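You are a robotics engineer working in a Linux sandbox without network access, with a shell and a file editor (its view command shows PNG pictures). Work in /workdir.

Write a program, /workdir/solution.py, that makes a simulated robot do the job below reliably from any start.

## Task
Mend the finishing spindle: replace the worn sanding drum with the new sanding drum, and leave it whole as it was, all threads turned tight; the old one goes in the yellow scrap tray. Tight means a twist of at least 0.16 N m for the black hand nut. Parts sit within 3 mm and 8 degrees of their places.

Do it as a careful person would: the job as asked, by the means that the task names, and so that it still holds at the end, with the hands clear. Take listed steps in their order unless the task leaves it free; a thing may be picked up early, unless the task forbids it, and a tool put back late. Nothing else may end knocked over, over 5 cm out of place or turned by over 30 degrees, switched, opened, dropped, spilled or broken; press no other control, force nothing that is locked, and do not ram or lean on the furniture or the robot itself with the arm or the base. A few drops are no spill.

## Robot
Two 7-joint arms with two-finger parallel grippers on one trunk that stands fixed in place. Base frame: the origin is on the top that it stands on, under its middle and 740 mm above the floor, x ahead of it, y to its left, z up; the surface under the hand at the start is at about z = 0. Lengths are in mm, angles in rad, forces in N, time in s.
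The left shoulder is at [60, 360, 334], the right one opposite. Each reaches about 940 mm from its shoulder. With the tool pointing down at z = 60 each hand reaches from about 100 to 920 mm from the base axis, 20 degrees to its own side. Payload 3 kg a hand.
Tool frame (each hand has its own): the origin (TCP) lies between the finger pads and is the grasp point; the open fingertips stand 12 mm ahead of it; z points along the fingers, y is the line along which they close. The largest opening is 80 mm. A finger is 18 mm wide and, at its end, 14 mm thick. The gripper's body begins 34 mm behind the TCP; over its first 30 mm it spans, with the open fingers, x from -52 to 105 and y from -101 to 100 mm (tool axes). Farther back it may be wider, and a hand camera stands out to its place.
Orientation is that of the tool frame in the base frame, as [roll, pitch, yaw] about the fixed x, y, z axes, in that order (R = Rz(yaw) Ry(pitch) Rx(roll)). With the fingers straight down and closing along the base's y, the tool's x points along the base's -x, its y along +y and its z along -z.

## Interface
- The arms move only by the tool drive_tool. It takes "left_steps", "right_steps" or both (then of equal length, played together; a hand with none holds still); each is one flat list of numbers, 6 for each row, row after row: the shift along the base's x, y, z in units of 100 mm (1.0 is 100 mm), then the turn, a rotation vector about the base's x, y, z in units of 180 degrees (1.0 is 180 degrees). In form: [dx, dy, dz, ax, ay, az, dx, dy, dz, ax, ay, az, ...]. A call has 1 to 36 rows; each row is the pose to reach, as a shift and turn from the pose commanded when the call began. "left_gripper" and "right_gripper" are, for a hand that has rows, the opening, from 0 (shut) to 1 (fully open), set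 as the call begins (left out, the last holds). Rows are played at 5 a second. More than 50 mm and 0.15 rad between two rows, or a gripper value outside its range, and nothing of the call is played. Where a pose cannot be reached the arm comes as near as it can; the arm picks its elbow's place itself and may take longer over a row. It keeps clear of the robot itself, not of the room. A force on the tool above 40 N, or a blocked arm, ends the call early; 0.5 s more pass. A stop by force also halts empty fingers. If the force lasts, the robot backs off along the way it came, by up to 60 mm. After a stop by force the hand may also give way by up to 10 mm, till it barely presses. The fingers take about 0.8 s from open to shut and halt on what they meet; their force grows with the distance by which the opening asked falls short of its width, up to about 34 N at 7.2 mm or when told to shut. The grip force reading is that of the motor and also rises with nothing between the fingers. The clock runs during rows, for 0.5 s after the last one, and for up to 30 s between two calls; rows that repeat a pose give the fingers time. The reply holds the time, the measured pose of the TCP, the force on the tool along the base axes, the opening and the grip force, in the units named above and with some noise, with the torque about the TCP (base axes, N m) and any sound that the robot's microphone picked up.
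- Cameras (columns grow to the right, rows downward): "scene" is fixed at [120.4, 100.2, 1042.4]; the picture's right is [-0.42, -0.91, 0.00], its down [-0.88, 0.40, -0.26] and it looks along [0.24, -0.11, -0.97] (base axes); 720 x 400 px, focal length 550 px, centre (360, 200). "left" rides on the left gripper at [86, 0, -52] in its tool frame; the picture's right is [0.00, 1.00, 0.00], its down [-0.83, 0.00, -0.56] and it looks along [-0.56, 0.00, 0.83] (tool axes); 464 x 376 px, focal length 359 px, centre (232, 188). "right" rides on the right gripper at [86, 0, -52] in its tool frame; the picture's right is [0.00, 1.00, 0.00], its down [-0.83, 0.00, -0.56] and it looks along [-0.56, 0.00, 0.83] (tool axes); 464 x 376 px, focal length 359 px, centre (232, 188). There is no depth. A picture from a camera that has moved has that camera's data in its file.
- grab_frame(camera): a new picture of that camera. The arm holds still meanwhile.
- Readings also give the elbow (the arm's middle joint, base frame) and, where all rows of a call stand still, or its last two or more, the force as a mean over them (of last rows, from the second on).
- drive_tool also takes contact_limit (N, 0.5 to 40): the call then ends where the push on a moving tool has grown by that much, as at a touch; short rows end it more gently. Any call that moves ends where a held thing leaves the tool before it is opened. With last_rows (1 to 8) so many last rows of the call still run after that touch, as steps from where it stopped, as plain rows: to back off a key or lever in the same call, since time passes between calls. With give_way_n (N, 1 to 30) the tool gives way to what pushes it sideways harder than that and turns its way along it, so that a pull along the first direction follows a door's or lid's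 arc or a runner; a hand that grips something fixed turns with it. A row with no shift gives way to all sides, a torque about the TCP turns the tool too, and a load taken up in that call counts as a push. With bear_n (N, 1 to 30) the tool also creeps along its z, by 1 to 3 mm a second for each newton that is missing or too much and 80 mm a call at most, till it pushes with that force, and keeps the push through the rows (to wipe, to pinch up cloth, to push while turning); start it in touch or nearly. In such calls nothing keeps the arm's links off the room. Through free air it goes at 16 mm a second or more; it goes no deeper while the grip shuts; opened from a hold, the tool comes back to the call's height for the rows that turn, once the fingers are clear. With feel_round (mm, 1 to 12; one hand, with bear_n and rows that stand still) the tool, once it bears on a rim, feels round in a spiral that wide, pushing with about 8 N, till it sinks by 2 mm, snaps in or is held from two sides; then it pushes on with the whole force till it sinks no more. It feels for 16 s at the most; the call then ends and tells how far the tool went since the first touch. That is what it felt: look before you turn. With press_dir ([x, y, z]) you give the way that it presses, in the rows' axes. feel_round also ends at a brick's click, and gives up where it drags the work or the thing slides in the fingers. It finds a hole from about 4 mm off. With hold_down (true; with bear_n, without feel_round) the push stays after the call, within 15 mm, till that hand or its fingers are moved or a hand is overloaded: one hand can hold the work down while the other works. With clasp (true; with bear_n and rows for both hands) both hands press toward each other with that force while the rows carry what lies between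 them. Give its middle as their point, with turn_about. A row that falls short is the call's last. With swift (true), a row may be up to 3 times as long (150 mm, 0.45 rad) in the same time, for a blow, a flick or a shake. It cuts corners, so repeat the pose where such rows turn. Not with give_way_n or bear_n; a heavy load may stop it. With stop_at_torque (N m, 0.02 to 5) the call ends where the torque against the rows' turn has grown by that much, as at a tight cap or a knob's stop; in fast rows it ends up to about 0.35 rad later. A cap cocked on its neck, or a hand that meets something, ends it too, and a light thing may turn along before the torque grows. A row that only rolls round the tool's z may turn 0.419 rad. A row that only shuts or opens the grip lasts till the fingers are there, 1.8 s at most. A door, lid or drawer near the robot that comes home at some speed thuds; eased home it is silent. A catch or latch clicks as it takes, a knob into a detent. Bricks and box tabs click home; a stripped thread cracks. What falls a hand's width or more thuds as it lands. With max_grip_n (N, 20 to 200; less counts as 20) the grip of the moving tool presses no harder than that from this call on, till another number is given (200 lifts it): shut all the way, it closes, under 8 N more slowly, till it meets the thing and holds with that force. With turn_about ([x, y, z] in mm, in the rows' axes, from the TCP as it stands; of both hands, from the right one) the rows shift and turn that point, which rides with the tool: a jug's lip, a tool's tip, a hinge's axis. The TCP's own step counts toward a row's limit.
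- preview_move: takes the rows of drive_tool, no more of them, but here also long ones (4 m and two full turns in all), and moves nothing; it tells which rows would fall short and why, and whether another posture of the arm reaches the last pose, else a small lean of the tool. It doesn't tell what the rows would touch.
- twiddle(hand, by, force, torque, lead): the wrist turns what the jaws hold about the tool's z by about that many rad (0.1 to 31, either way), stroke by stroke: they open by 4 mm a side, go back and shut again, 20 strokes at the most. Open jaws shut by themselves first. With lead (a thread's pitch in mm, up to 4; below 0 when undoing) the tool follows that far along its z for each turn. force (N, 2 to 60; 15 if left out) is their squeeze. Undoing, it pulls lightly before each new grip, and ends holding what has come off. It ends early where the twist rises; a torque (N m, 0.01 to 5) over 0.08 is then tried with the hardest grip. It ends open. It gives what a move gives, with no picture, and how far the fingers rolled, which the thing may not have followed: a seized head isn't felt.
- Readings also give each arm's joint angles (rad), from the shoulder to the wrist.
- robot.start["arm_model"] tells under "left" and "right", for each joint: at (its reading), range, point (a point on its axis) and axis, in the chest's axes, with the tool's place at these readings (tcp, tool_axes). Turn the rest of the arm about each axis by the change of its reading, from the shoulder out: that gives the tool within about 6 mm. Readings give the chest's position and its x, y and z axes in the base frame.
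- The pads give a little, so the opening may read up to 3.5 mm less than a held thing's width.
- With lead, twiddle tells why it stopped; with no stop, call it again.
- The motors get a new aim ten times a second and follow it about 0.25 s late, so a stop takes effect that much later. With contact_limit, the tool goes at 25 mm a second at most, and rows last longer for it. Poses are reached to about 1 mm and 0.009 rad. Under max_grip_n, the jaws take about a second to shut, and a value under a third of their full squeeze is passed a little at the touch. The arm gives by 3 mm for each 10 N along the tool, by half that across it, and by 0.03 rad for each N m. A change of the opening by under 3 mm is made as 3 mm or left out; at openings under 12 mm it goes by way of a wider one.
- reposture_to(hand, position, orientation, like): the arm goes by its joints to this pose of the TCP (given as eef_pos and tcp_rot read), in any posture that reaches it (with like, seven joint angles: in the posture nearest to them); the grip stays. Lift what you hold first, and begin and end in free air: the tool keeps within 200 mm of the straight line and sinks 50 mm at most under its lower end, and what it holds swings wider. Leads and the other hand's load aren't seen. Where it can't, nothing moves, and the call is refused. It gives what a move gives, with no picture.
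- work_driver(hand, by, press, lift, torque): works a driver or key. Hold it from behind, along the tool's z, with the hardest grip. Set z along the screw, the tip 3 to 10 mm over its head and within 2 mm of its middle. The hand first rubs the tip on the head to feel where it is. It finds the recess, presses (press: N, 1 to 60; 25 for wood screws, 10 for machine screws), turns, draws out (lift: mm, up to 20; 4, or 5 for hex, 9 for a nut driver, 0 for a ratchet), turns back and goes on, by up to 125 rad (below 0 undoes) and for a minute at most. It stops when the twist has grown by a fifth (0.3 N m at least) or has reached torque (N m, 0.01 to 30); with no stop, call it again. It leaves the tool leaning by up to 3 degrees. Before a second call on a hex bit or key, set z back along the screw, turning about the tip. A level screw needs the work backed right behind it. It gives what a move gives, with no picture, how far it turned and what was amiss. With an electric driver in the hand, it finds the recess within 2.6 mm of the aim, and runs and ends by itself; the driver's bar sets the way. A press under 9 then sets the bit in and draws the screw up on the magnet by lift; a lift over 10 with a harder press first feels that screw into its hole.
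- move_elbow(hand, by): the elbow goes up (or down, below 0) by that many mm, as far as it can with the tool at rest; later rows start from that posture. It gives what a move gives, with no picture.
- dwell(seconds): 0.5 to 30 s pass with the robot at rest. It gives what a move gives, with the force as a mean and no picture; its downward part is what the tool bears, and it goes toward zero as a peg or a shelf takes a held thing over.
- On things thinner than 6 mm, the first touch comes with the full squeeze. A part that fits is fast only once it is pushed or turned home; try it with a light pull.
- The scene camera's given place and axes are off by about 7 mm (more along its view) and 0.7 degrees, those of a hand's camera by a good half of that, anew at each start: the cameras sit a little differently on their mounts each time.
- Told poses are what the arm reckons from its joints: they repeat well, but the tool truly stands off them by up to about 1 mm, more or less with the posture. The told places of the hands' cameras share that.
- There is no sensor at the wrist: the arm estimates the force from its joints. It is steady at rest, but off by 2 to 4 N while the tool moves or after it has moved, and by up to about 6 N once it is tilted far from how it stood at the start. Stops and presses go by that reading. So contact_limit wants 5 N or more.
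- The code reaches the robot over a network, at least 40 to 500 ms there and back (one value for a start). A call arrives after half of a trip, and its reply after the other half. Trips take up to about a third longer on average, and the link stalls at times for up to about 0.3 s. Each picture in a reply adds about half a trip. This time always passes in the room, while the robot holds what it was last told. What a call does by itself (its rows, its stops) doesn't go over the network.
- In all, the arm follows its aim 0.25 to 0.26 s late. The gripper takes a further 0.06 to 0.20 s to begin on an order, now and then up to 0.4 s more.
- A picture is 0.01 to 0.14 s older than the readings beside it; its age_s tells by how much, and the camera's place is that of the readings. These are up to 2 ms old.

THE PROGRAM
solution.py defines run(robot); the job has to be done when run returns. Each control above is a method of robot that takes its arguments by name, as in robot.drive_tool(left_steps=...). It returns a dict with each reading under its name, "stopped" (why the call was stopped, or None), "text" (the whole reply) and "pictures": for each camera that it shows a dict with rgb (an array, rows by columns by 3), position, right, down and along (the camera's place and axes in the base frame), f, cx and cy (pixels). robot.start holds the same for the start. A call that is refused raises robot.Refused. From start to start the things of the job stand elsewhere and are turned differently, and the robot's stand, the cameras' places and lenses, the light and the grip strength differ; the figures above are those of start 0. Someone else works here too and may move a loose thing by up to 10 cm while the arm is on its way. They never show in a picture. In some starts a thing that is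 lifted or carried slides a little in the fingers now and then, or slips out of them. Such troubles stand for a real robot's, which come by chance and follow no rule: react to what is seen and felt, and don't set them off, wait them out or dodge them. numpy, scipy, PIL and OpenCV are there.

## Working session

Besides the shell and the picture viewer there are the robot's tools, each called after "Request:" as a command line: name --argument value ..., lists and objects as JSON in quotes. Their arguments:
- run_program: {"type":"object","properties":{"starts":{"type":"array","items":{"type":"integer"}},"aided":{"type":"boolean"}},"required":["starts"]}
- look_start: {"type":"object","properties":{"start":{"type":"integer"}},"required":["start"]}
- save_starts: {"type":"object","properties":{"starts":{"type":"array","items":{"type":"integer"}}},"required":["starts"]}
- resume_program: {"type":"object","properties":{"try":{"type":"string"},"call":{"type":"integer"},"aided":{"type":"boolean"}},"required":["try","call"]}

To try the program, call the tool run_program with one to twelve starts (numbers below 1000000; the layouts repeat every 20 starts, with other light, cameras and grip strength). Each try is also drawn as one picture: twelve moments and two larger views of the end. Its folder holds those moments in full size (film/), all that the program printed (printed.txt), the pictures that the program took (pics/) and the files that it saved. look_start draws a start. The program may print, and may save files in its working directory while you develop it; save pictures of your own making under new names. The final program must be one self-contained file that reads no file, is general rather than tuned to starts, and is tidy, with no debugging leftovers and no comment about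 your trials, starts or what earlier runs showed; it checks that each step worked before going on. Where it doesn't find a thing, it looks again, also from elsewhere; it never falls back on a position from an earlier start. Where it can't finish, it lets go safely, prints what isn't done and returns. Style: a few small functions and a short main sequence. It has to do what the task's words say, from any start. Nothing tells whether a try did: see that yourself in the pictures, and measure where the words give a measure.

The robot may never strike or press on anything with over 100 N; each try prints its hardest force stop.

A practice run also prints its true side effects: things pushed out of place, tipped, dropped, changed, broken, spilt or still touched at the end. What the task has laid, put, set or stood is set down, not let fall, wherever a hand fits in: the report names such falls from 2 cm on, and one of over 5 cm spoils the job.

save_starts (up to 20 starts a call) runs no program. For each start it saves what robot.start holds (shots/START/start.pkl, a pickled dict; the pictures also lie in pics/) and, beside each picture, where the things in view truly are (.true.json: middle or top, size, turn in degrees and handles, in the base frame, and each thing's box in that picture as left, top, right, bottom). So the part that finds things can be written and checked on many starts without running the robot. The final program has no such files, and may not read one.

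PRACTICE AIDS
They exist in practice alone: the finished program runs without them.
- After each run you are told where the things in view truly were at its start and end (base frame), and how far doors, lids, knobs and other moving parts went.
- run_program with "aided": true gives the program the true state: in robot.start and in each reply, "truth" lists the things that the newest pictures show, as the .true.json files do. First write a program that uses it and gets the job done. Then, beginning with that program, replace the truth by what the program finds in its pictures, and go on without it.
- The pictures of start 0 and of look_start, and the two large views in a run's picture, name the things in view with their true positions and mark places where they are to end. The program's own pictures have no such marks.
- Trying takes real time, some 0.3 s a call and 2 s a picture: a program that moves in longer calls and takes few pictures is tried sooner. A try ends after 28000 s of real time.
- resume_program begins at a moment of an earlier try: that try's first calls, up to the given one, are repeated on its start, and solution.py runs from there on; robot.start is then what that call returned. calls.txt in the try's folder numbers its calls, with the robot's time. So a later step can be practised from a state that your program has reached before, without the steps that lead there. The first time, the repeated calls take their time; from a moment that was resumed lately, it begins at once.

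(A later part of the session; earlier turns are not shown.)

View /workdir/tmp/z.png

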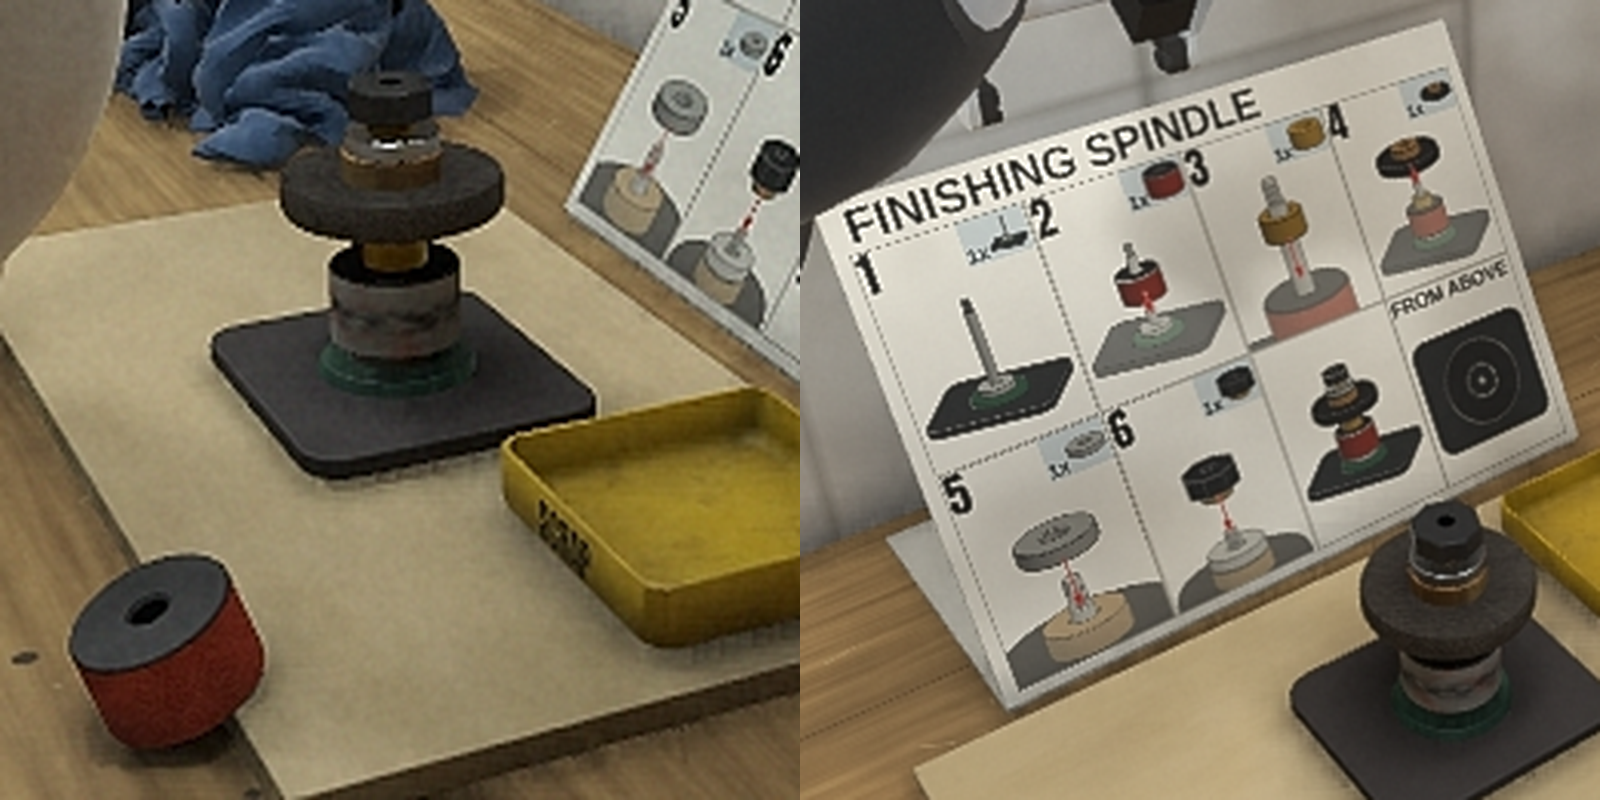

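View /workdir/tmp/h.png

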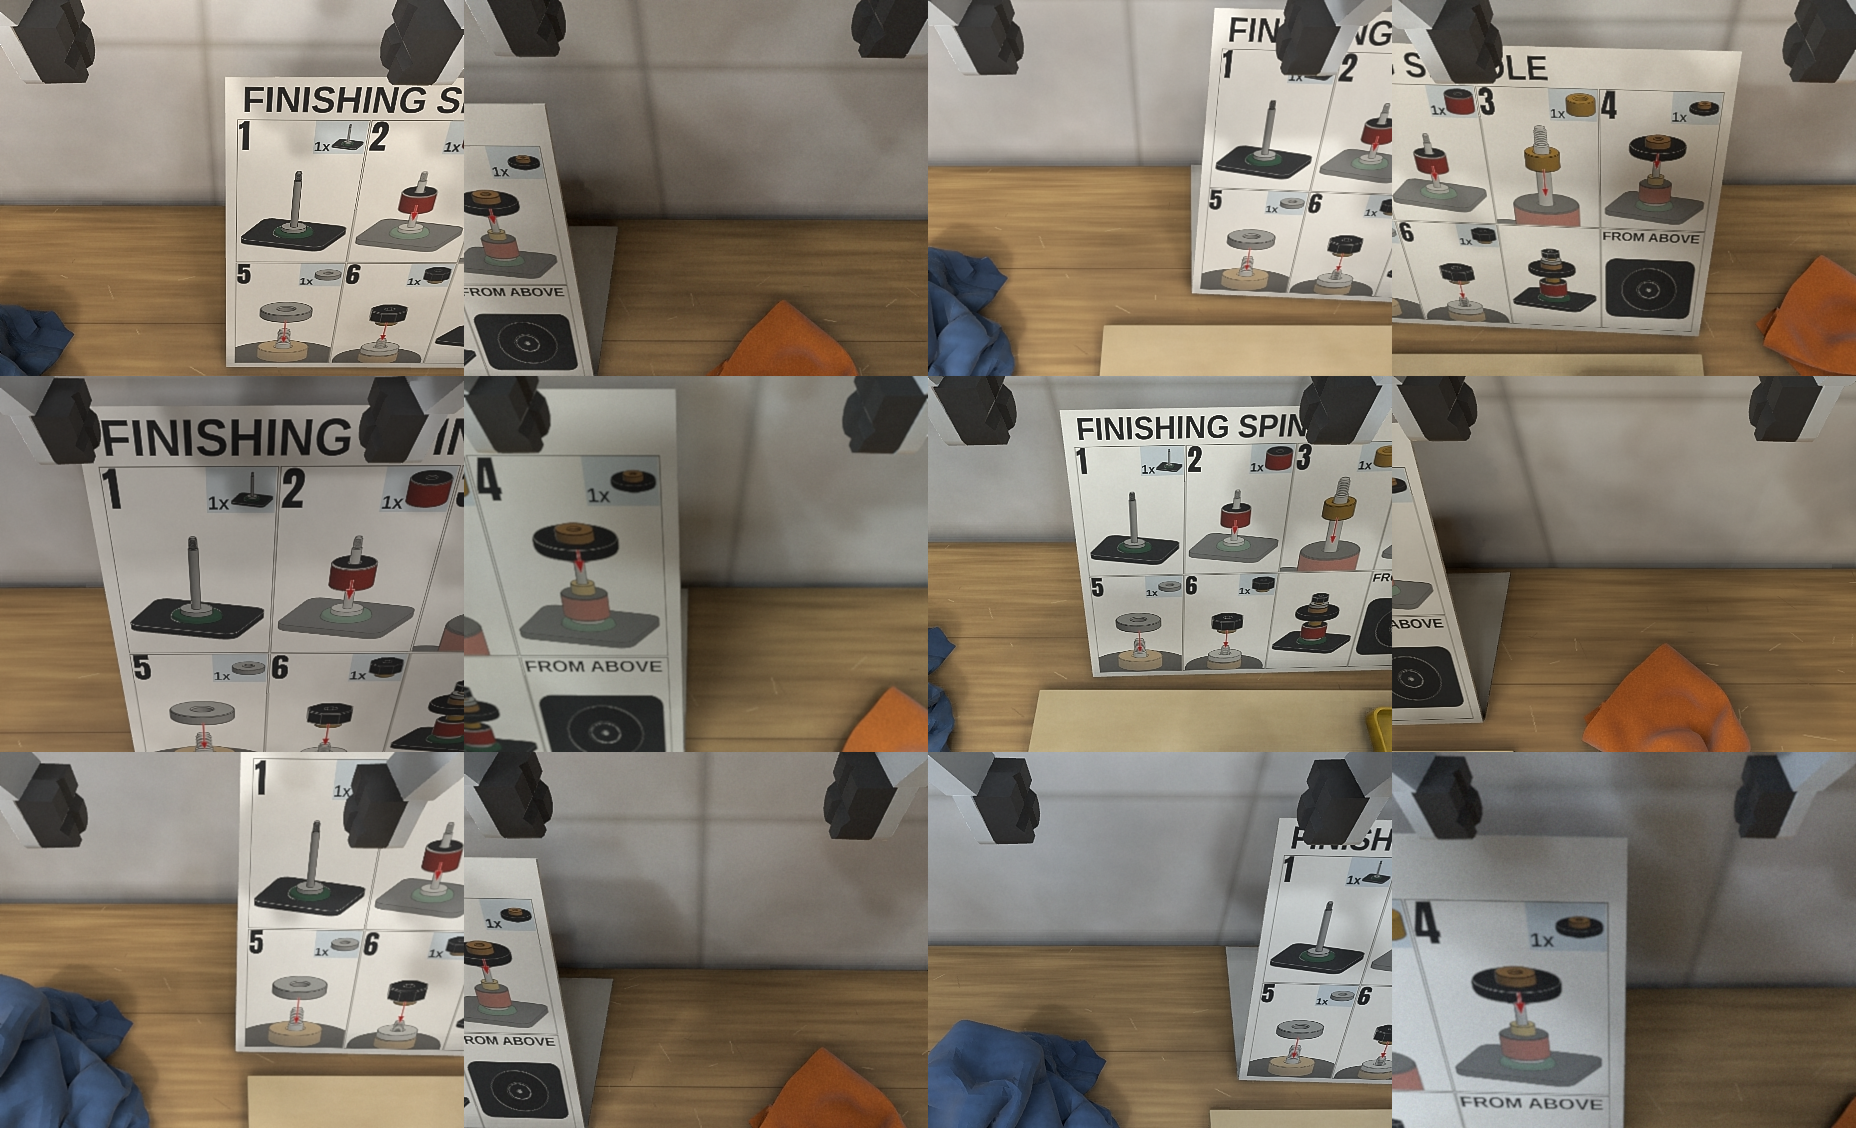

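```bash
cd /workdir; mkdir -p dev; cat > dev/kin.py <<'E'
import numpy as np, pickle
from scipy.spatial.transform import Rotation as Rot
from scipy.optimize import least_squares
S=pickle.load(open('/workdir/shots/0/start.pkl','rb'))
def fk(hand,q,S=S):
    m=S['arm_model'][hand]
    R=np.eye(3);t=np.zeros(3);pts=[]
    for p,a,q0,qi in zip(m['point'],m['axis'],m['at'],q):
        p=np.array(p);a=np.array(a)/np.linalg.norm(a)
        pts.append(R@p+t)
        Ri=Rot.from_rotvec(a*(qi-q0)).as_matrix()
        t=t+R@(p-Ri@p);R=R@Ri
    c=np.array([0,0,334.])
    return R@np.array(m['tcp'])+t+c, R@np.array(m['tool_axes']).T, np.array(pts)+c
def tool(head,dip):
    """fingers point toward heading (deg), dip below horizontal; camera on top"""
    h,a=np.radians([head,dip])
    z=np.array([np.cos(h)*np.cos(a),np.sin(h)*np.cos(a),-np.sin(a)])
    x=np.array([np.cos(h)*np.sin(a),np.sin(h)*np.sin(a),np.cos(a)])
    return np.c_[x,np.cross(z,x),z]
def ik(hand,p,R,q0,w=0.0):
    rg=np.array(S['arm_model'][hand]['range'])
    mid=rg.mean(1);half=(rg[:,1]-rg[:,0])/2
    def f(q):
        P,Rr,_=fk(hand,q)
        return np.r_[(P-p),300*Rot.from_matrix(Rr@R.T).as_rotvec(),w*((q-mid)/half)**4]
    r=least_squares(f,np.clip(q0,rg[:,0]+1e-3,rg[:,1]-1e-3),bounds=(rg[:,0],rg[:,1]),max_nfev=60)
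    return r.x,np.linalg.norm(r.fun[:6]),np.min(np.minimum(r.x-rg[:,0],rg[:,1]-r.x))
E
cat > dev/t1.py <<'E'
from kin import *
np.set_printoptions(precision=2,suppress=True,linewidth=200)
for h in ['left','right']:
    print(fk(h,S[h+'_joint angles'])[:2])
rng=np.random.default_rng(0)
for hand,heads in [('left',[-45,-70,-90,-110]),('right',[45,70,90,110])]:
  rg=np.array(S['arm_model'][hand]['range'])
  for sp in [(370,60),(270,10),(320,160),(370,-40)]:
    for head in heads:
        best=None
        for k in range(8):
            q0=np.array(S[hand+'_joint angles'])+rng.normal(0,1,7)*[.6,.3,.6,.3,1.5,.5,1.5]
            q,e,mg=ik(hand,np.array([*sp,60.]),tool(head,22),q0,2)
            if e<2 and (best is None or mg>best[1]): best=(q,mg)
        if best: 
            pts=fk(hand,best[0])[2]
            print(hand,sp,head,best[0],round(best[1],2),'elbow',pts[3].round(),'wrist',pts[4].round())
        else: print(hand,sp,head,None)
E
cd dev; time python3 t1.py
```

```text
(array([555.47, 264.01, 380.93]), array([[-1., -0., -0.],
       [-0.,  1., -0.],
       [ 0., -0., -1.]]))
(array([ 581.13, -260.15,  394.85]), array([[-1.,  0.,  0.],
       [ 0.,  1.,  0.],
       [-0.,  0., -1.]]))
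left (370, 60) -45 [-0.89  1.2   0.99  2.73  2.83  0.95 -1.13] 0.03 elbow [310. 558. 405.] wrist [300. 242. 172.]
left (370, 60) -70 [-0.66  0.81  0.97  2.62  2.37  0.67 -0.49] 0.41 elbow [308. 465. 519.] wrist [353. 227. 210.]
left (370, 60) -90 [-0.62  0.78  0.97  2.56  1.77  0.57 -0.06] 0.48 elbow [307. 454. 526.] wrist [375. 219. 219.]
left (370, 60) -110 [ 0.66  0.49 -0.26  2.47  1.59  1.3   0.22] 0.57 elbow [246. 242. 575.] wrist [407. 216. 217.]
left (270, 10) -45 [-0.53 -0.94  2.15  2.73 -2.61  0.78  0.8 ] 0.25 elbow [-149.  159.  484.] wrist [106.  85. 194.]
left (270, 10) -70 [-0.58  0.99  0.99  2.74  2.66  0.81 -0.88] 0.2 elbow [339. 461. 470.] wrist [275. 194. 190.]
left (270, 10) -90 [-0.52  0.88  1.02  2.65  2.22  0.56 -0.49] 0.39 elbow [330. 434. 502.] wrist [312. 173. 209.]
left (270, 10) -110 [-0.44  0.79  1.    2.61  1.59  0.55  0.02] 0.43 elbow [320. 405. 526.] wrist [323. 160. 219.]
left (320, 160) -45 [-1.37  1.21  0.85  2.91  2.51  0.71 -1.22] 0.13 elbow [182. 656. 396.] wrist [251. 346. 165.]
left (320, 160) -70 [-1.28  1.09  1.06  2.79  2.1   0.33 -0.71] 0.24 elbow [214. 626. 444.] wrist [317. 337. 199.]
left (320, 160) -90 [-0.57  0.44  0.65  2.8   1.63  0.92 -0.04] 0.24 elbow [251. 423. 591.] wrist [323. 319. 219.]
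left (320, 160) -110 [ 0.69  0.45 -0.5   2.66  1.45  1.41  0.06] 0.38 elbow [241. 261. 587.] wrist [370. 311. 219.]
left (370, -40) -45 [ 2.19  0.91 -0.96  2.5  -2.86  0.84  0.73] 0.0 elbow [-46.  94. 490.] wrist [209.  36. 198.]
left (370, -40) -70 [-0.17  0.71  0.82  2.47  2.62  0.78 -0.39] 0.24 elbow [315. 342. 538.] wrist [346. 123. 213.]
left (370, -40) -90 [-0.23  0.76  0.86  2.39  2.05  0.61 -0.1 ] 0.65 elbow [325. 359. 525.] wrist [379. 119. 219.]
left (370, -40) -110 [0.12 0.61 0.5  2.32 1.57 0.89 0.28] 0.72 elbow [294. 293. 551.] wrist [402. 119. 216.]
right (370, 60) 45 [ 1.87  0.66 -0.75  2.47 -2.86  0.89  0.4 ] 0.0 elbow [  41. -112.  546.] wrist [231. -30. 213.]
right (370, 60) 70 [-0.08  0.7   0.79  2.43  2.66  0.79 -0.37] 0.2 elbow [ 312. -321.  538.] wrist [ 345. -102.  214.]
right (370, 60) 90 [-0.23  0.83  0.9   2.34  2.08  0.55 -0.14] 0.7 elbow [ 335. -358.  510.] wrist [383. -99. 218.]
right (370, 60) 110 [0.08 0.66 0.57 2.28 1.57 0.82 0.29] 0.75 elbow [ 303. -295.  542.] wrist [401. -99. 216.]
right (270, 10) 45 [-0.57 -0.91  2.15  2.68 -2.61  0.76  0.74] 0.26 elbow [-136. -152.  493.] wrist [110. -67. 198.]
right (270, 10) 70 [-0.5   0.98  0.99  2.71  2.72  0.84 -0.87] 0.15 elbow [ 346. -438.  472.] wrist [ 275. -173.  190.]
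right (270, 10) 90 [-0.41  0.84  0.99  2.62  2.27  0.61 -0.46] 0.42 elbow [ 330. -403.  513.] wrist [ 309. -152.  211.]
right (270, 10) 110 [-0.24  0.68  0.88  2.57  1.69  0.68  0.03] 0.47 elbow [ 307. -356.  547.] wrist [ 322. -140.  219.]
right (320, 160) 45 [ 1.67  0.61 -0.44  2.26 -2.63  0.8   0.07] 0.24 elbow [  71. -115.  549.] wrist [203.  52. 219.]
right (320, 160) 70 None
right (320, 160) 90 [ 0.22  0.76  0.72  2.21  2.38  0.64 -0.15] 0.48 elbow [ 304. -249.  520.] wrist [333.   1. 218.]
right (320, 160) 110 [0.15 0.83 0.78 2.15 1.71 0.58 0.22] 0.89 elbow [ 321. -263.  504.] wrist [356.   3. 217.]
right (370, -40) 45 [-0.89  1.33  0.99  2.69  2.86  0.95 -1.26] 0.0 elbow [ 313. -564.  365.] wrist [ 301. -228.  162.]
right (370, -40) 70 [-0.48  0.71  0.9   2.61  2.42  0.76 -0.4 ] 0.42 elbow [ 307. -416.  541.] wrist [ 347. -203.  213.]
right (370, -40) 90 [-0.51  0.74  0.92  2.53  1.85  0.62 -0.07] 0.5 elbow [ 310. -423.  535.] wrist [ 376. -199.  219.]
right (370, -40) 110 [0.4  0.49 0.04 2.44 1.56 1.16 0.23] 0.59 elbow [ 262. -271.  575.] wrist [ 406. -197.  217.]
real	0m16.267s
user	0m16.151s
sys	0m0.110s
```

```bash
cd /workdir; cat > dev/base.py <<'E'
import numpy as np, pickle
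from scipy.spatial.transform import Rotation as Rot
np.set_printoptions(precision=2,suppress=True,linewidth=200)

def tool(head,dip):
    h,a=np.radians([head,dip])
    z=np.array([np.cos(h)*np.cos(a),np.sin(h)*np.cos(a),-np.sin(a)])
    x=np.array([np.cos(h)*np.sin(a),np.sin(h)*np.sin(a),np.cos(a)])
    return np.c_[x,np.cross(z,x),z]
def down(yaw=0): return tool(180+yaw,90)

class Arm:
    def __init__(s,robot,name):
        s.robot,s.name=robot,name; s.take(robot.start)
    def take(s,r):
        s.r=r; n=s.name
        s.p=np.array(r[n+'_eef_pos'],float); s.R=Rot.from_euler('xyz',r[n+'_tcp_rot']).as_matrix()
        s.F=np.array(r[n+'_wrist_force']); s.T=np.array(r[n+'_torque']); s.w=r[n+'_grip_width']; s.gf=r[n+'_grip_force']; s.q=np.array(r[n+'_joint angles'])
        return r
    def log(s,tag):
        t=s.r['text']; extra=[l for l in t.split('\n') if not l.startswith(('left_','right_','chest','time'))]
        print(f"[{tag}] t={s.r['time']} {s.name} p={s.p} z={s.R[:,2]} F={s.F} T={s.T} w={s.w} gf={s.gf} q={s.q} stop={s.r['stopped']} {extra}")
    def rows(s,rows,grip=None,tag='',**kw):
        if grip is not None: kw[s.name+'_gripper']=grip/80
        s.take(s.robot.drive_tool(**{s.name+'_steps':[float(v) for v in np.ravel(rows)]},**kw)); s.log(tag)
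        return s.r
    def go(s,p=None,R=None,step=35,grip=None,tag='',hold=1,**kw):
        d=(s.p if p is None else np.array(p,float))-s.p
        a=np.zeros(3) if R is None else Rot.from_matrix(R@s.R.T).as_rotvec()
        n=int(max(1,np.ceil(np.linalg.norm(d)/step),np.ceil(np.linalg.norm(a)/0.13)))
        assert n+hold<=36
        return s.rows([np.r_[d/100,a/np.pi]*min(1,(i+1)/n) for i in range(n+hold)],grip,tag,**kw)
    def by(s,d,**kw): return s.go(s.p+np.array(d),**kw)
    def grip(s,w,n=5,**kw): return s.rows(np.zeros((n,6)),w,'grip',**kw)
    def snap(s,name,cam=None):
        cam=cam or s.name
        r=s.take(s.robot.grab_frame(camera=cam))
        pickle.dump(r,open(name+'.pkl','wb'))
        return r['pictures'][cam]
    def repose(s,p,R,like=None):
        kw={} if like is None else {'like':list(like)}
        s.take(s.robot.reposture_to(hand=s.name,position=[float(v) for v in p],orientation=[float(v) for v in Rot.from_matrix(R).as_euler('xyz')],**kw)); s.log('repose')
E
cat > dev/e1.py <<'E'
def run(robot):
    L,Rr=Arm(robot,'left'),Arm(robot,'right')
    r=Rr.go([383,60,300],down()); print(r['text'],r.keys(),r['pictures'].keys())
    Rr.go([383,60,200],down()); Rr.snap('a')
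    Rr.go([383,60,300],down())
    Rr.go([400,-200,300],down())
    L.go([400,260,330])
    L.go([370,200,260],tool(-90,25))
    L.go([370,170,120],tool(-90,25)); L.snap('b'); L.snap('c','scene')
    L.go([370,170,300],tool(-90,25))
    L.go([370,60,350],tool(0+-90,0))
    L.snap('d','scene')
E
cat dev/base.py dev/e1.py > solution.py
```

```text
(no output)
```

Request:
run_program --starts '[0]' --aided true

```text
start 0: the program crashed; ended at 5 s after 3 calls; force stops 0; side effects: none; picture: runs/003_start0/film.png
truly, at the start (base frame, mm): new sanding drum middle [296.0, -122.0, 29.0], turned -14.0 degrees; polishing brush wheel middle [370.0, 60.0, 104.0], turned -90.0 degrees; steel flange middle [370.0, 60.0, 126.0], turned -90.0 degrees; black hand nut middle [370.0, 60.0, 141.0], turned -90.0 degrees; scrap tray top [425.0, -115.0, 16.0], turned -90.0 degrees; spindle leaflet middle [630.0, 60.0, 133.0], turned -90.0 degrees; orange buffing cloth middle [486.0, -369.0, 15.0], its own corners [[435.0, -349.0, 1.0], [372.0, -402.0, 12.0], [586.0, -337.0, 1.0], [544.0, -268.0, 1.0]], 30% lying open; yellow scrap tray middle [425.0, -115.0, 25.0], turned -90.0 degrees; blue work t-shirt middle [482.0, 543.0, 44.0], its own corners (two of the hem, then the upper outer ends) [[388.0, 535.0, 4.0], [492.0, 562.0, 2.0], [401.0, 414.0, 12.0], [413.0, 602.0, 1.0]], the middle of its top edge [592.0, 511.0, 4.0], 12% lying open
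truly, at the end (base frame, mm): polishing brush wheel middle [370.0, 60.0, 104.0], turned -90.0 degrees; steel flange middle [370.0, 60.0, 126.0], turned -90.0 degrees; black hand nut middle [370.0, 60.0, 141.0], turned -90.0 degrees; spindle stand middle [370.0, 60.0, 77.0], turned -90.0 degrees; spindle board middle [370.0, 60.0, 6.0], turned -90.0 degrees; yellow scrap tray middle [425.0, -115.0, 25.0], turned -90.0 degrees; spindle leaflet middle [630.0, 60.0, 133.0], turned -90.0 degrees; blue work t-shirt middle [482.0, 543.0, 44.0], its own corners (two of the hem, then the upper outer ends) [[388.0, 535.0, 4.0], [492.0, 562.0, 2.0], [401.0, 414.0, 12.0], [413.0, 602.0, 1.0]], the middle of its top edge [592.0, 511.0, 4.0], 12% lying open
[] t=3.2 right p=[382.7  60.5 299.9] z=[ 0. -0. -1.] F=[ 1.3 -2.1  0.2] T=[ 0.5  -0.04  0.27] w=79.9 gf=0.1 q=[ 0.42 -0.02  0.5   2.18  0.01  0.98  0.91] stop=None ["right joints allow a turn about the tool's z of: [1.047, -4.538]"]
time: 3.2
left_eef_pos: [555.5, 263.7, 380.9]
left_tcp_rot: [3.142, 0.0, 3.141]
left_wrist_force: [0.1, 0.0, 0.1]
left_torque: [0.02, 0.01, 0.0]
left_grip_width: 79.9
left_grip_force: 0.0
left_joint angles: [0.099, -0.162, 0.087, 2.126, 0.016, 1.178, 0.18]
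left_elbow: [88.9, 350.2, 659.1]
right_eef_pos: [382.7, 60.5, 299.9]
right_tcp_rot: [3.142, 0.0, -3.141]
right_wrist_force: [1.3, -2.1, 0.2]
right_torque: [0.5, -0.04, 0.27]
right_grip_width: 79.9
right_grip_force: 0.1
right_joint angles: [0.417, -0.021, 0.496, 2.176, 0.01, 0.983, 0.908]
right_elbow: [105.0, -297.0, 651.1]
right joints allow a turn about the tool's z of: [1.047, -4.538]
chest position: [0.0, 0.1, 334.2]
chest axes: [[1.0, 0.0001, 0.0], [-0.0001, 1.0, 0.0], [0.0, 0.0, 1.0]] dict_keys(['stopped', 'text', 'time', 'left_eef_pos', 'left_tcp_rot', 'left_wrist_force', 'left_torque', 'left_grip_width', 'left_grip_force', 'left_joint angles', 'left_elbow', 'right_eef_pos', 'right_tcp_rot', 'right_wrist_force', 'right_torque', 'right_grip_width', 'right_grip_force', 'right_joint angles', 'right_elbow', "right joints allow a turn about the tool's z of", 'chest position', 'chest axes', 'truth', 'pictures']) dict_keys([])
[] t=4.6 right p=[383.1  59.5 200.4] z=[ 0. -0. -1.] F=[1.2 0.  1.3] T=[0.22 0.   0.16] w=79.9 gf=0.2 q=[ 0.43  0.15  0.48  2.28 -0.1   0.74  0.99] stop=None ["right joints allow a turn about the tool's z of: [1.047, -5.236]"]
Traceback (most recent call last):
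  File "solution.py", line 46, in run
    Rr.go([383,60,200],down()); Rr.snap('a')
                                ~~~~~~~^^^^^
  File "solution.py", line 37, in snap
    r=s.take(s.robot.grab_frame(camera=cam))
  File "solution.py", line 17, in take
    s.p=np.array(r[n+'_eef_pos'],float); s.R=Rot.from_euler('xyz',r[n+'_tcp_rot']).as_matrix()
                 ~^^^^^^^^^^^^^^
KeyError: 'right_eef_pos'
```

```bash
cd /workdir; python3 - <<'E'
s=open('dev/base.py').read()
s=s.replace("r=s.take(s.robot.grab_frame(camera=cam))\n","r=s.robot.grab_frame(camera=cam); r['pose']=(s.p,s.R,s.w)\n")
s=s.replace("('left_','right_','chest','time')","('left_','right_','chest','time','left joints','right joints')")
open('dev/base.py','w').write(s)
E
cat dev/base.py dev/e1.py | sed 's/; print(r\[.text.\],r.keys.*//' > solution.py; ls -R runs/003_start0
```

```text
runs/003_start0:
calls.txt
film
film.png
pics
printed.txt
solution.py

runs/003_start0/film:
00_0s.png
01_0s.png
02_0s.png
03_0s.png
04_0s.png
05_0s.png
06_5s.png
07_5s.png
08_5s.png
09_5s.png
10_5s.png
11_5s.png

runs/003_start0/pics:
000_left.json
000_left.png
000_right.json
000_right.png
000_scene.json
000_scene.png
003_right.json
003_right.png
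```

Request:
run_program --starts '[0]' --aided true

```text
start 0: the program ran to its end; ended at 20 s after 13 calls; force stops 0; side effects: none; picture: runs/004_start0/film.png
truly, at the start (base frame, mm): new sanding drum middle [296.0, -122.0, 29.0], turned -14.0 degrees; polishing brush wheel middle [370.0, 60.0, 104.0], turned -90.0 degrees; steel flange middle [370.0, 60.0, 126.0], turned -90.0 degrees; black hand nut middle [370.0, 60.0, 141.0], turned -90.0 degrees; scrap tray top [425.0, -115.0, 16.0], turned -90.0 degrees; spindle leaflet middle [630.0, 60.0, 133.0], turned -90.0 degrees; orange buffing cloth middle [486.0, -369.0, 15.0], its own corners [[435.0, -349.0, 1.0], [372.0, -402.0, 12.0], [586.0, -337.0, 1.0], [544.0, -268.0, 1.0]], 30% lying open; yellow scrap tray middle [425.0, -115.0, 25.0], turned -90.0 degrees; blue work t-shirt middle [482.0, 543.0, 44.0], its own corners (two of the hem, then the upper outer ends) [[388.0, 535.0, 4.0], [492.0, 562.0, 2.0], [401.0, 414.0, 12.0], [413.0, 602.0, 1.0]], the middle of its top edge [592.0, 511.0, 4.0], 12% lying open
truly, at the end (base frame, mm): new sanding drum middle [296.0, -122.0, 29.0], turned -14.0 degrees; polishing brush wheel middle [370.0, 60.0, 104.0], turned -90.0 degrees; steel flange middle [370.0, 60.0, 126.0], turned -90.0 degrees; black hand nut middle [370.0, 60.0, 141.0], turned -90.0 degrees; worn sanding drum middle [370.0, 60.0, 55.0], turned -90.0 degrees; scrap tray top [425.0, -115.0, 16.0], turned -90.0 degrees; yellow scrap tray middle [425.0, -115.0, 25.0], turned -90.0 degrees; spindle stand middle [370.0, 60.0, 77.0], turned -90.0 degrees; orange buffing cloth middle [486.0, -369.0, 15.0], its own corners [[435.0, -349.0, 1.0], [372.0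, -402.0, 12.0], [586.0, -337.0, 1.0], [544.0, -268.0, 1.0]], 30% lying open; spindle board middle [370.0, 60.0, 6.0], turned -90.0 degrees; spindle leaflet middle [630.0, 60.0, 133.0], turned -90.0 degrees
[] t=3.2 right p=[382.5  60.8 299.7] z=[ 0. -0. -1.] F=[ 1.2 -1.7  0.5] T=[ 0.42 -0.01  0.29] w=79.9 gf=0.1 q=[ 0.42 -0.02  0.5   2.18  0.01  0.98  0.91] stop=None []
[] t=4.6 right p=[383.7  59.5 199.9] z=[ 0. -0. -1.] F=[0.8 0.2 1.2] T=[ 0.18 -0.1   0.16] w=79.9 gf=0.2 q=[ 0.43  0.15  0.48  2.27 -0.1   0.74  0.99] stop=None []
[] t=6.1 right p=[382.6  59.9 300.2] z=[ 0. -0. -1.] F=[ 0.9  0.2 -0.3] T=[ 0.1  -0.04  0.13] w=79.9 gf=0.2 q=[ 0.42 -0.02  0.5   2.18  0.01  0.98  0.91] stop=None []
[] t=8.5 right p=[ 400.1 -200.   300.1] z=[-0.  0. -1.] F=[1.  1.7 0.8] T=[-0.05  0.11  0.04] w=79.9 gf=0.1 q=[ 0.27 -0.5   0.17  2.65  0.1   0.99  0.36] stop=None []
[] t=10.3 left p=[400.5 260.3 330. ] z=[-0. -0. -1.] F=[1.4 1.1 0.2] T=[ 0.    0.11 -0.02] w=79.9 gf=0.0 q=[ 0.15 -0.61  0.12  2.65  0.08  1.09  0.22] stop=None []
[] t=14.1 left p=[370.1 200.6 259.7] z=[-0.   -0.91 -0.42] F=[1.3 0.1 0. ] T=[-0.12  0.   -0.25] w=79.9 gf=0.1 q=[ 0.14 -0.41 -0.14  2.88  1.26  1.19  0.73] stop=None []
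[] t=15.9 left p=[369.4 169.3 120.4] z=[ 0.01 -0.9  -0.43] F=[ 0.2  0.4 -0.1] T=[-0.14 -0.04 -0.07] w=79.9 gf=0.1 q=[ 0.23  0.11 -0.09  2.79  1.6   1.12  0.26] stop=None []
[] t=18.2 left p=[369.9 170.1 300.1] z=[-0.01 -0.91 -0.42] F=[ 1.1 -0.4 -0.2] T=[-0.15 -0.23 -0.53] w=79.9 gf=0.1 q=[ 0.19 -0.53 -0.08  2.87  1.29  1.17  0.88] stop=None []
[] t=19.8 left p=[370.6  59.9 349.7] z=[ 0. -1.  0.] F=[-0.1  0.1 -0.1] T=[-0.11 -0.04 -0.37] w=79.9 gf=0.1 q=[ 0.4  -0.38 -0.05  2.81  1.84  1.33  0.67] stop=None []
```

```bash
cd /workdir; ls runs/004_start0 runs/004_start0/pics; cat > dev/mont.py <<'E'
import sys
from PIL import Image
# usage: mont.py out cols scale files...
out,cols,sc=sys.argv[1],int(sys.argv[2]),float(sys.argv[3])
ims=[Image.open(f).convert('RGB') for f in sys.argv[4:]]
ims=[i.resize((int(i.width*sc),int(i.height*sc)),Image.LANCZOS) for i in ims]
w=max(i.width for i in ims);h=max(i.height for i in ims)
W=Image.new('RGB',(w*cols,h*((len(ims)+cols-1)//cols)))
for k,i in enumerate(ims): W.paste(i,((k%cols)*w,(k//cols)*h))
W.save(out)
E
python3 dev/mont.py tmp/m.png 2 1.3 $(ls runs/004_start0/pics/*.png | grep -v 000_)
```

```text
runs/004_start0:
a.pkl
b.pkl
c.pkl
calls.txt
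d.pkl
film
film.png
pics
printed.txt
solution.py

runs/004_start0/pics:
000_left.json
000_left.png
000_right.json
000_right.png
000_scene.json
000_scene.png
003_right.json
003_right.png
011_left.json
011_left.png
012_scene.json
012_scene.png
015_scene.json
015_scene.png
```

View /workdir/tmp/m.png

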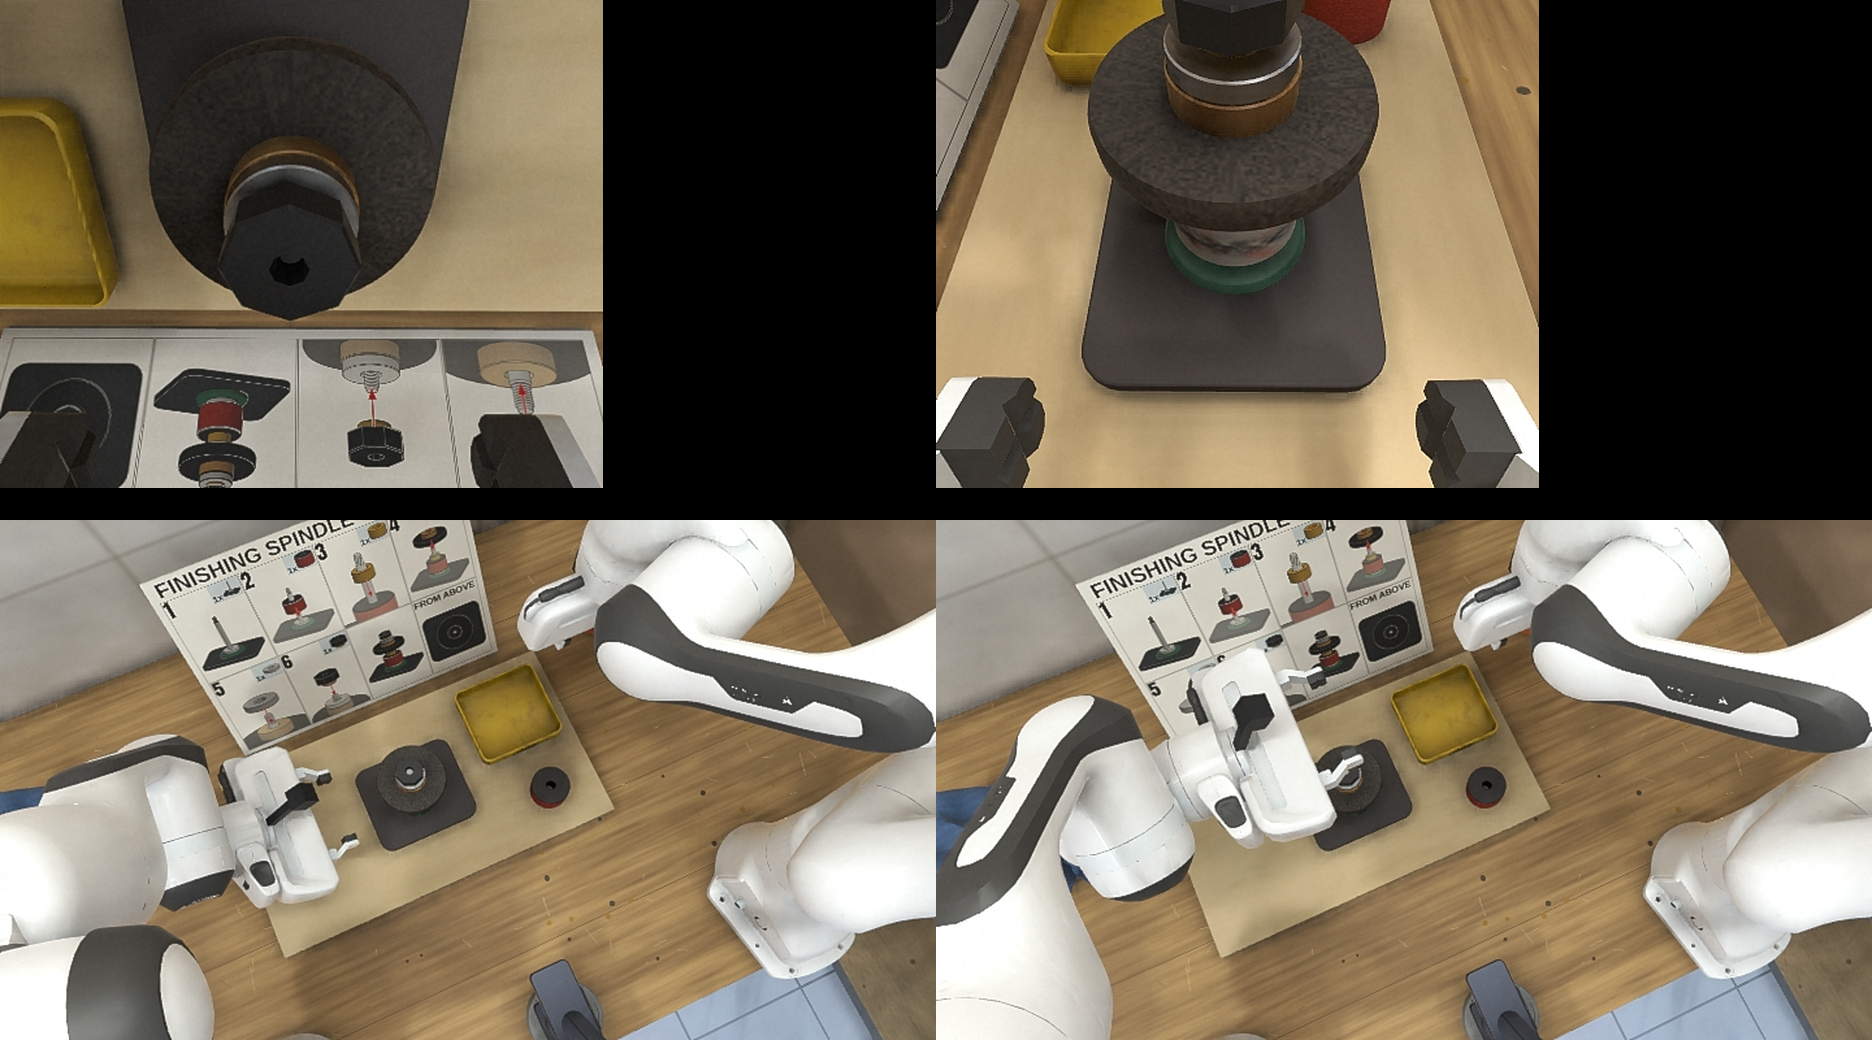

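```bash
cd /workdir; cat > dev/e2.py <<'E'
def run(robot):
    L,Rr=Arm(robot,'left'),Arm(robot,'right')
    L.go([400,200,330],down())
    Rr.go([400,-230,380],down())
    Rr.go([380,-120,330],tool(90,20))
    Rr.go([370,-120,300],tool(90,-28)); Rr.snap('a')
    L.grip(20); Rr.snap('b')
    L.go([380,100,350],down(-90),grip=80); Rr.snap('c')
    L.grip(0); L.snap('d')
    L.grip(40); L.snap('e')
E
cat dev/base.py dev/e2.py > solution.py
```

```text
(no output)
```

Request:
run_program --starts '[0]'

```text
start 0: the program ran to its end; ended at 21 s after 13 calls; force stops 0; side effects: none; picture: runs/005_start0/film.png
truly, at the start (base frame, mm): new sanding drum middle [296.0, -122.0, 29.0], turned -14.0 degrees; polishing brush wheel middle [370.0, 60.0, 104.0], turned -90.0 degrees; steel flange middle [370.0, 60.0, 126.0], turned -90.0 degrees; black hand nut middle [370.0, 60.0, 141.0], turned -90.0 degrees; scrap tray top [425.0, -115.0, 16.0], turned -90.0 degrees; spindle leaflet middle [630.0, 60.0, 133.0], turned -90.0 degrees; orange buffing cloth middle [486.0, -369.0, 15.0], its own corners [[435.0, -349.0, 1.0], [372.0, -402.0, 12.0], [586.0, -337.0, 1.0], [544.0, -268.0, 1.0]], 30% lying open; yellow scrap tray middle [425.0, -115.0, 25.0], turned -90.0 degrees; blue work t-shirt middle [482.0, 543.0, 44.0], its own corners (two of the hem, then the upper outer ends) [[388.0, 535.0, 4.0], [492.0, 562.0, 2.0], [401.0, 414.0, 12.0], [413.0, 602.0, 1.0]], the middle of its top edge [592.0, 511.0, 4.0], 12% lying open
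truly, at the end (base frame, mm): new sanding drum middle [296.0, -122.0, 29.0], turned -14.0 degrees; polishing brush wheel middle [370.0, 60.0, 104.0], turned -90.0 degrees; steel flange middle [370.0, 60.0, 126.0], turned -90.0 degrees; black hand nut middle [370.0, 60.0, 141.0], turned -90.0 degrees; scrap tray top [425.0, -115.0, 16.0], turned -90.0 degrees; yellow scrap tray middle [425.0, -115.0, 25.0], turned -90.0 degrees; spindle stand middle [370.0, 60.0, 77.0], turned -90.0 degrees; spindle board middle [370.0, 60.0, 6.0], turned -90.0 degrees; spindle leaflet middle [630.0, 60.0, 133.0], turned -90.0 degrees; orange buffing cloth middle [486.0, -369.0, 15.0], its own corners [[435.0, -349.0, 1.0], [372.0, -402.0, 12.0], [586.0, -337.0, 1.0], [544.0, -268.0, 1.0]], 30% lying open
[] t=2.0 left p=[400.4 200.8 329.9] z=[-0. -0. -1.] F=[0.8 0.8 0. ] T=[ 0.2   0.13 -0.02] w=79.9 gf=0.0 q=[ 0.22 -0.54  0.21  2.6   0.12  1.08  0.34] stop=None []
[] t=4.0 right p=[ 399.7 -229.6  379.8] z=[ 0. -0. -1.] F=[ 2.  -0.2 -0.7] T=[0.11 0.16 0.25] w=79.9 gf=0.2 q=[ 0.19 -0.62  0.15  2.53  0.09  1.23  0.28] stop=None []
[] t=7.8 right p=[ 380.2 -120.5  329.5] z=[-0.    0.94 -0.34] F=[ 0.4 -1.2 -2. ] T=[ 0.63 -0.16  0.28] w=79.9 gf=0.0 q=[ 0.25 -0.5   0.    2.81  1.46  1.16  0.9 ] stop=None []
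[] t=9.9 right p=[ 370.3 -119.5  301. ] z=[0.   0.88 0.47] F=[ 2.1  0.2 -5.2] T=[ 1.01 -0.26  0.4 ] w=79.9 gf=0.1 q=[ 0.27  0.14 -0.21  2.79  1.76  2.06  0.25] stop=None []
[grip] t=12.3 left p=[400.4 200.1 329.8] z=[-0. -0. -1.] F=[1.  1.1 0. ] T=[ 0.14  0.22 -0.06] w=20.2 gf=0.0 q=[ 0.22 -0.54  0.21  2.6   0.12  1.08  0.34] stop=None []
[] t=15.8 left p=[379.9 100.2 350.7] z=[ 0.  0. -1.] F=[0.  1.  0.1] T=[-0.06  0.   -0.15] w=79.9 gf=0.1 q=[ 0.58 -0.43  0.09  2.46  0.04  1.11 -0.92] stop=None []
[grip] t=18.2 left p=[379.9 100.3 350.7] z=[ 0.  0. -1.] F=[0.  1.1 0.1] T=[-0.07  0.   -0.16] w=0.0 gf=23.1 q=[ 0.58 -0.43  0.09  2.46  0.04  1.11 -0.92] stop=None []
[grip] t=20.3 left p=[379.9 100.3 350.7] z=[ 0.  0. -1.] F=[0.  1.  0.1] T=[-0.06  0.   -0.16] w=40.0 gf=0.0 q=[ 0.58 -0.43  0.09  2.46  0.04  1.11 -0.92] stop=None []
```

```bash
cd /workdir; cat > dev/t2.py <<'E'
import pickle,cv2,numpy as np
def proj(c,P):
    d=np.asarray(P,float)-c['position']; z=d@c['along']
    return np.stack([c['cx']+c['f']*(d@c['right'])/z, c['cy']+c['f']*(d@c['down'])/z],-1)
c=pickle.load(open('runs/005_start0/a.pkl','rb'));print(c.keys());c=c['pictures']['right']
# rectify onto plane y=200, tool coords x in -80..130, z in -200..30
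s=4
X,Z=np.meshgrid(np.arange(-100,130,1/s),np.arange(-170,30,1/s))
P=np.stack([400.4-X,0*X+200.5,329.9-Z],-1)
uv=proj(c,P).astype(np.float32)
im=cv2.remap(c['rgb'],uv[...,0],uv[...,1],cv2.INTER_CUBIC).copy()
for x in range(-100,130,20):
    cv2.line(im,((x+100)*s,0),((x+100)*s,2000),(255,255,0),1);cv2.putText(im,str(x),((x+100)*s+2,12),0,.45,(255,0,0))
for z in range(-160,30,20):
    cv2.line(im,(0,(z+170)*s),(2000,(z+170)*s),(255,255,0),1);cv2.putText(im,str(z),(2,(z+170)*s-2),0,.45,(255,0,0))
cv2.imwrite('tmp/r.png',im[...,::-1])
E
python3 dev/t2.py; python3 dev/mont.py tmp/m.png 3 1.2 $(ls runs/005_start0/pics/*.png | grep -v 000_)
```

```text
dict_keys(['stopped', 'text', 'taken', 'pictures', 'pose'])
```

View /workdir/tmp/m.png

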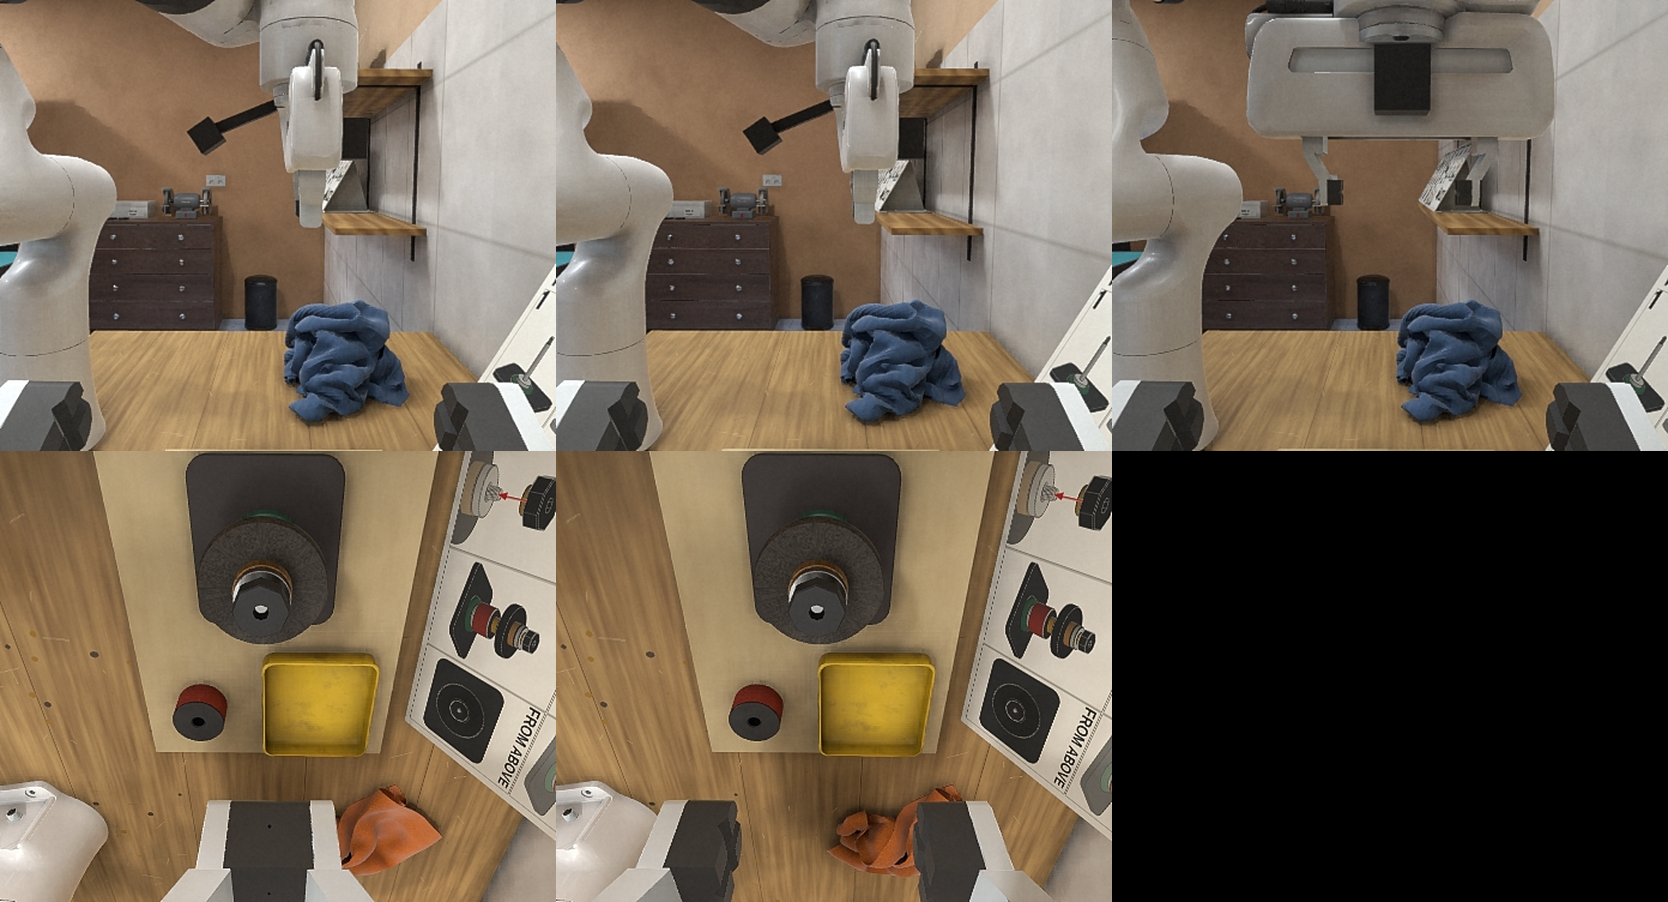

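View /workdir/tmp/r.png

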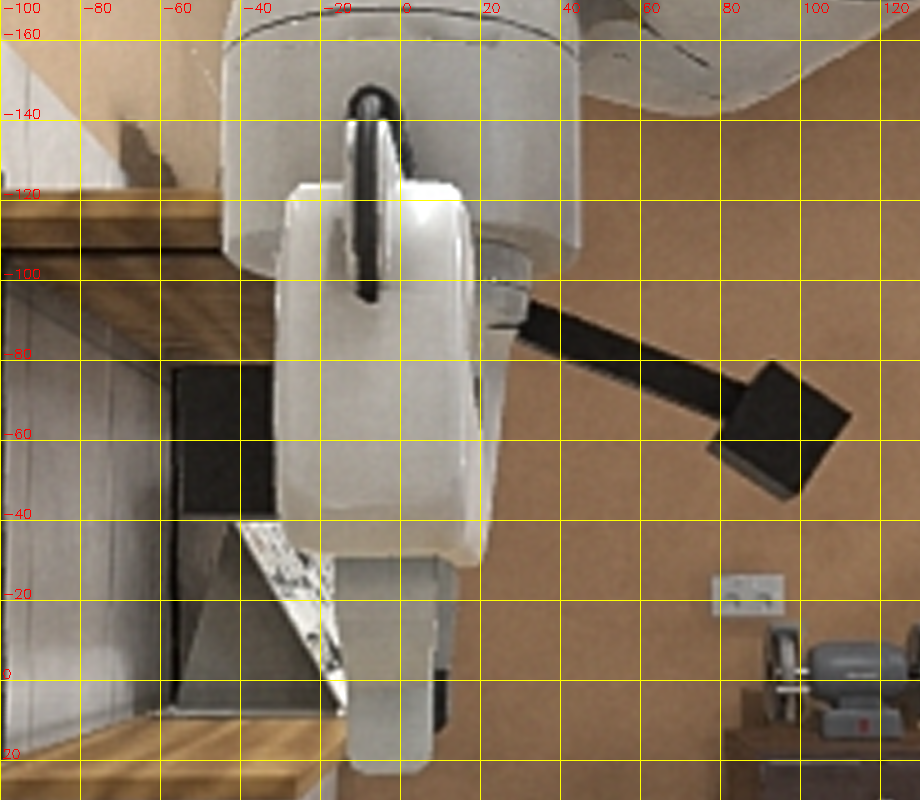

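```bash
cd /workdir; cat > dev/e2.py <<'E'
def run(robot):
    L,Rr=Arm(robot,'left'),Arm(robot,'right')
    L.go([400,200,330],down())
    Rr.go([400,-230,380],down())
    Rr.go([380,-120,330],tool(90,20))
    Rr.go([370,-120,300],tool(90,-28))
    L.go([340,130,300],down(0)); Rr.snap('a')
    L.go([340,130,300],down(45)); Rr.snap('b')
    L.go([340,130,300],down(90)); Rr.snap('c')
E
cat dev/base.py dev/e2.py > solution.py
```

```text
(no output)
```

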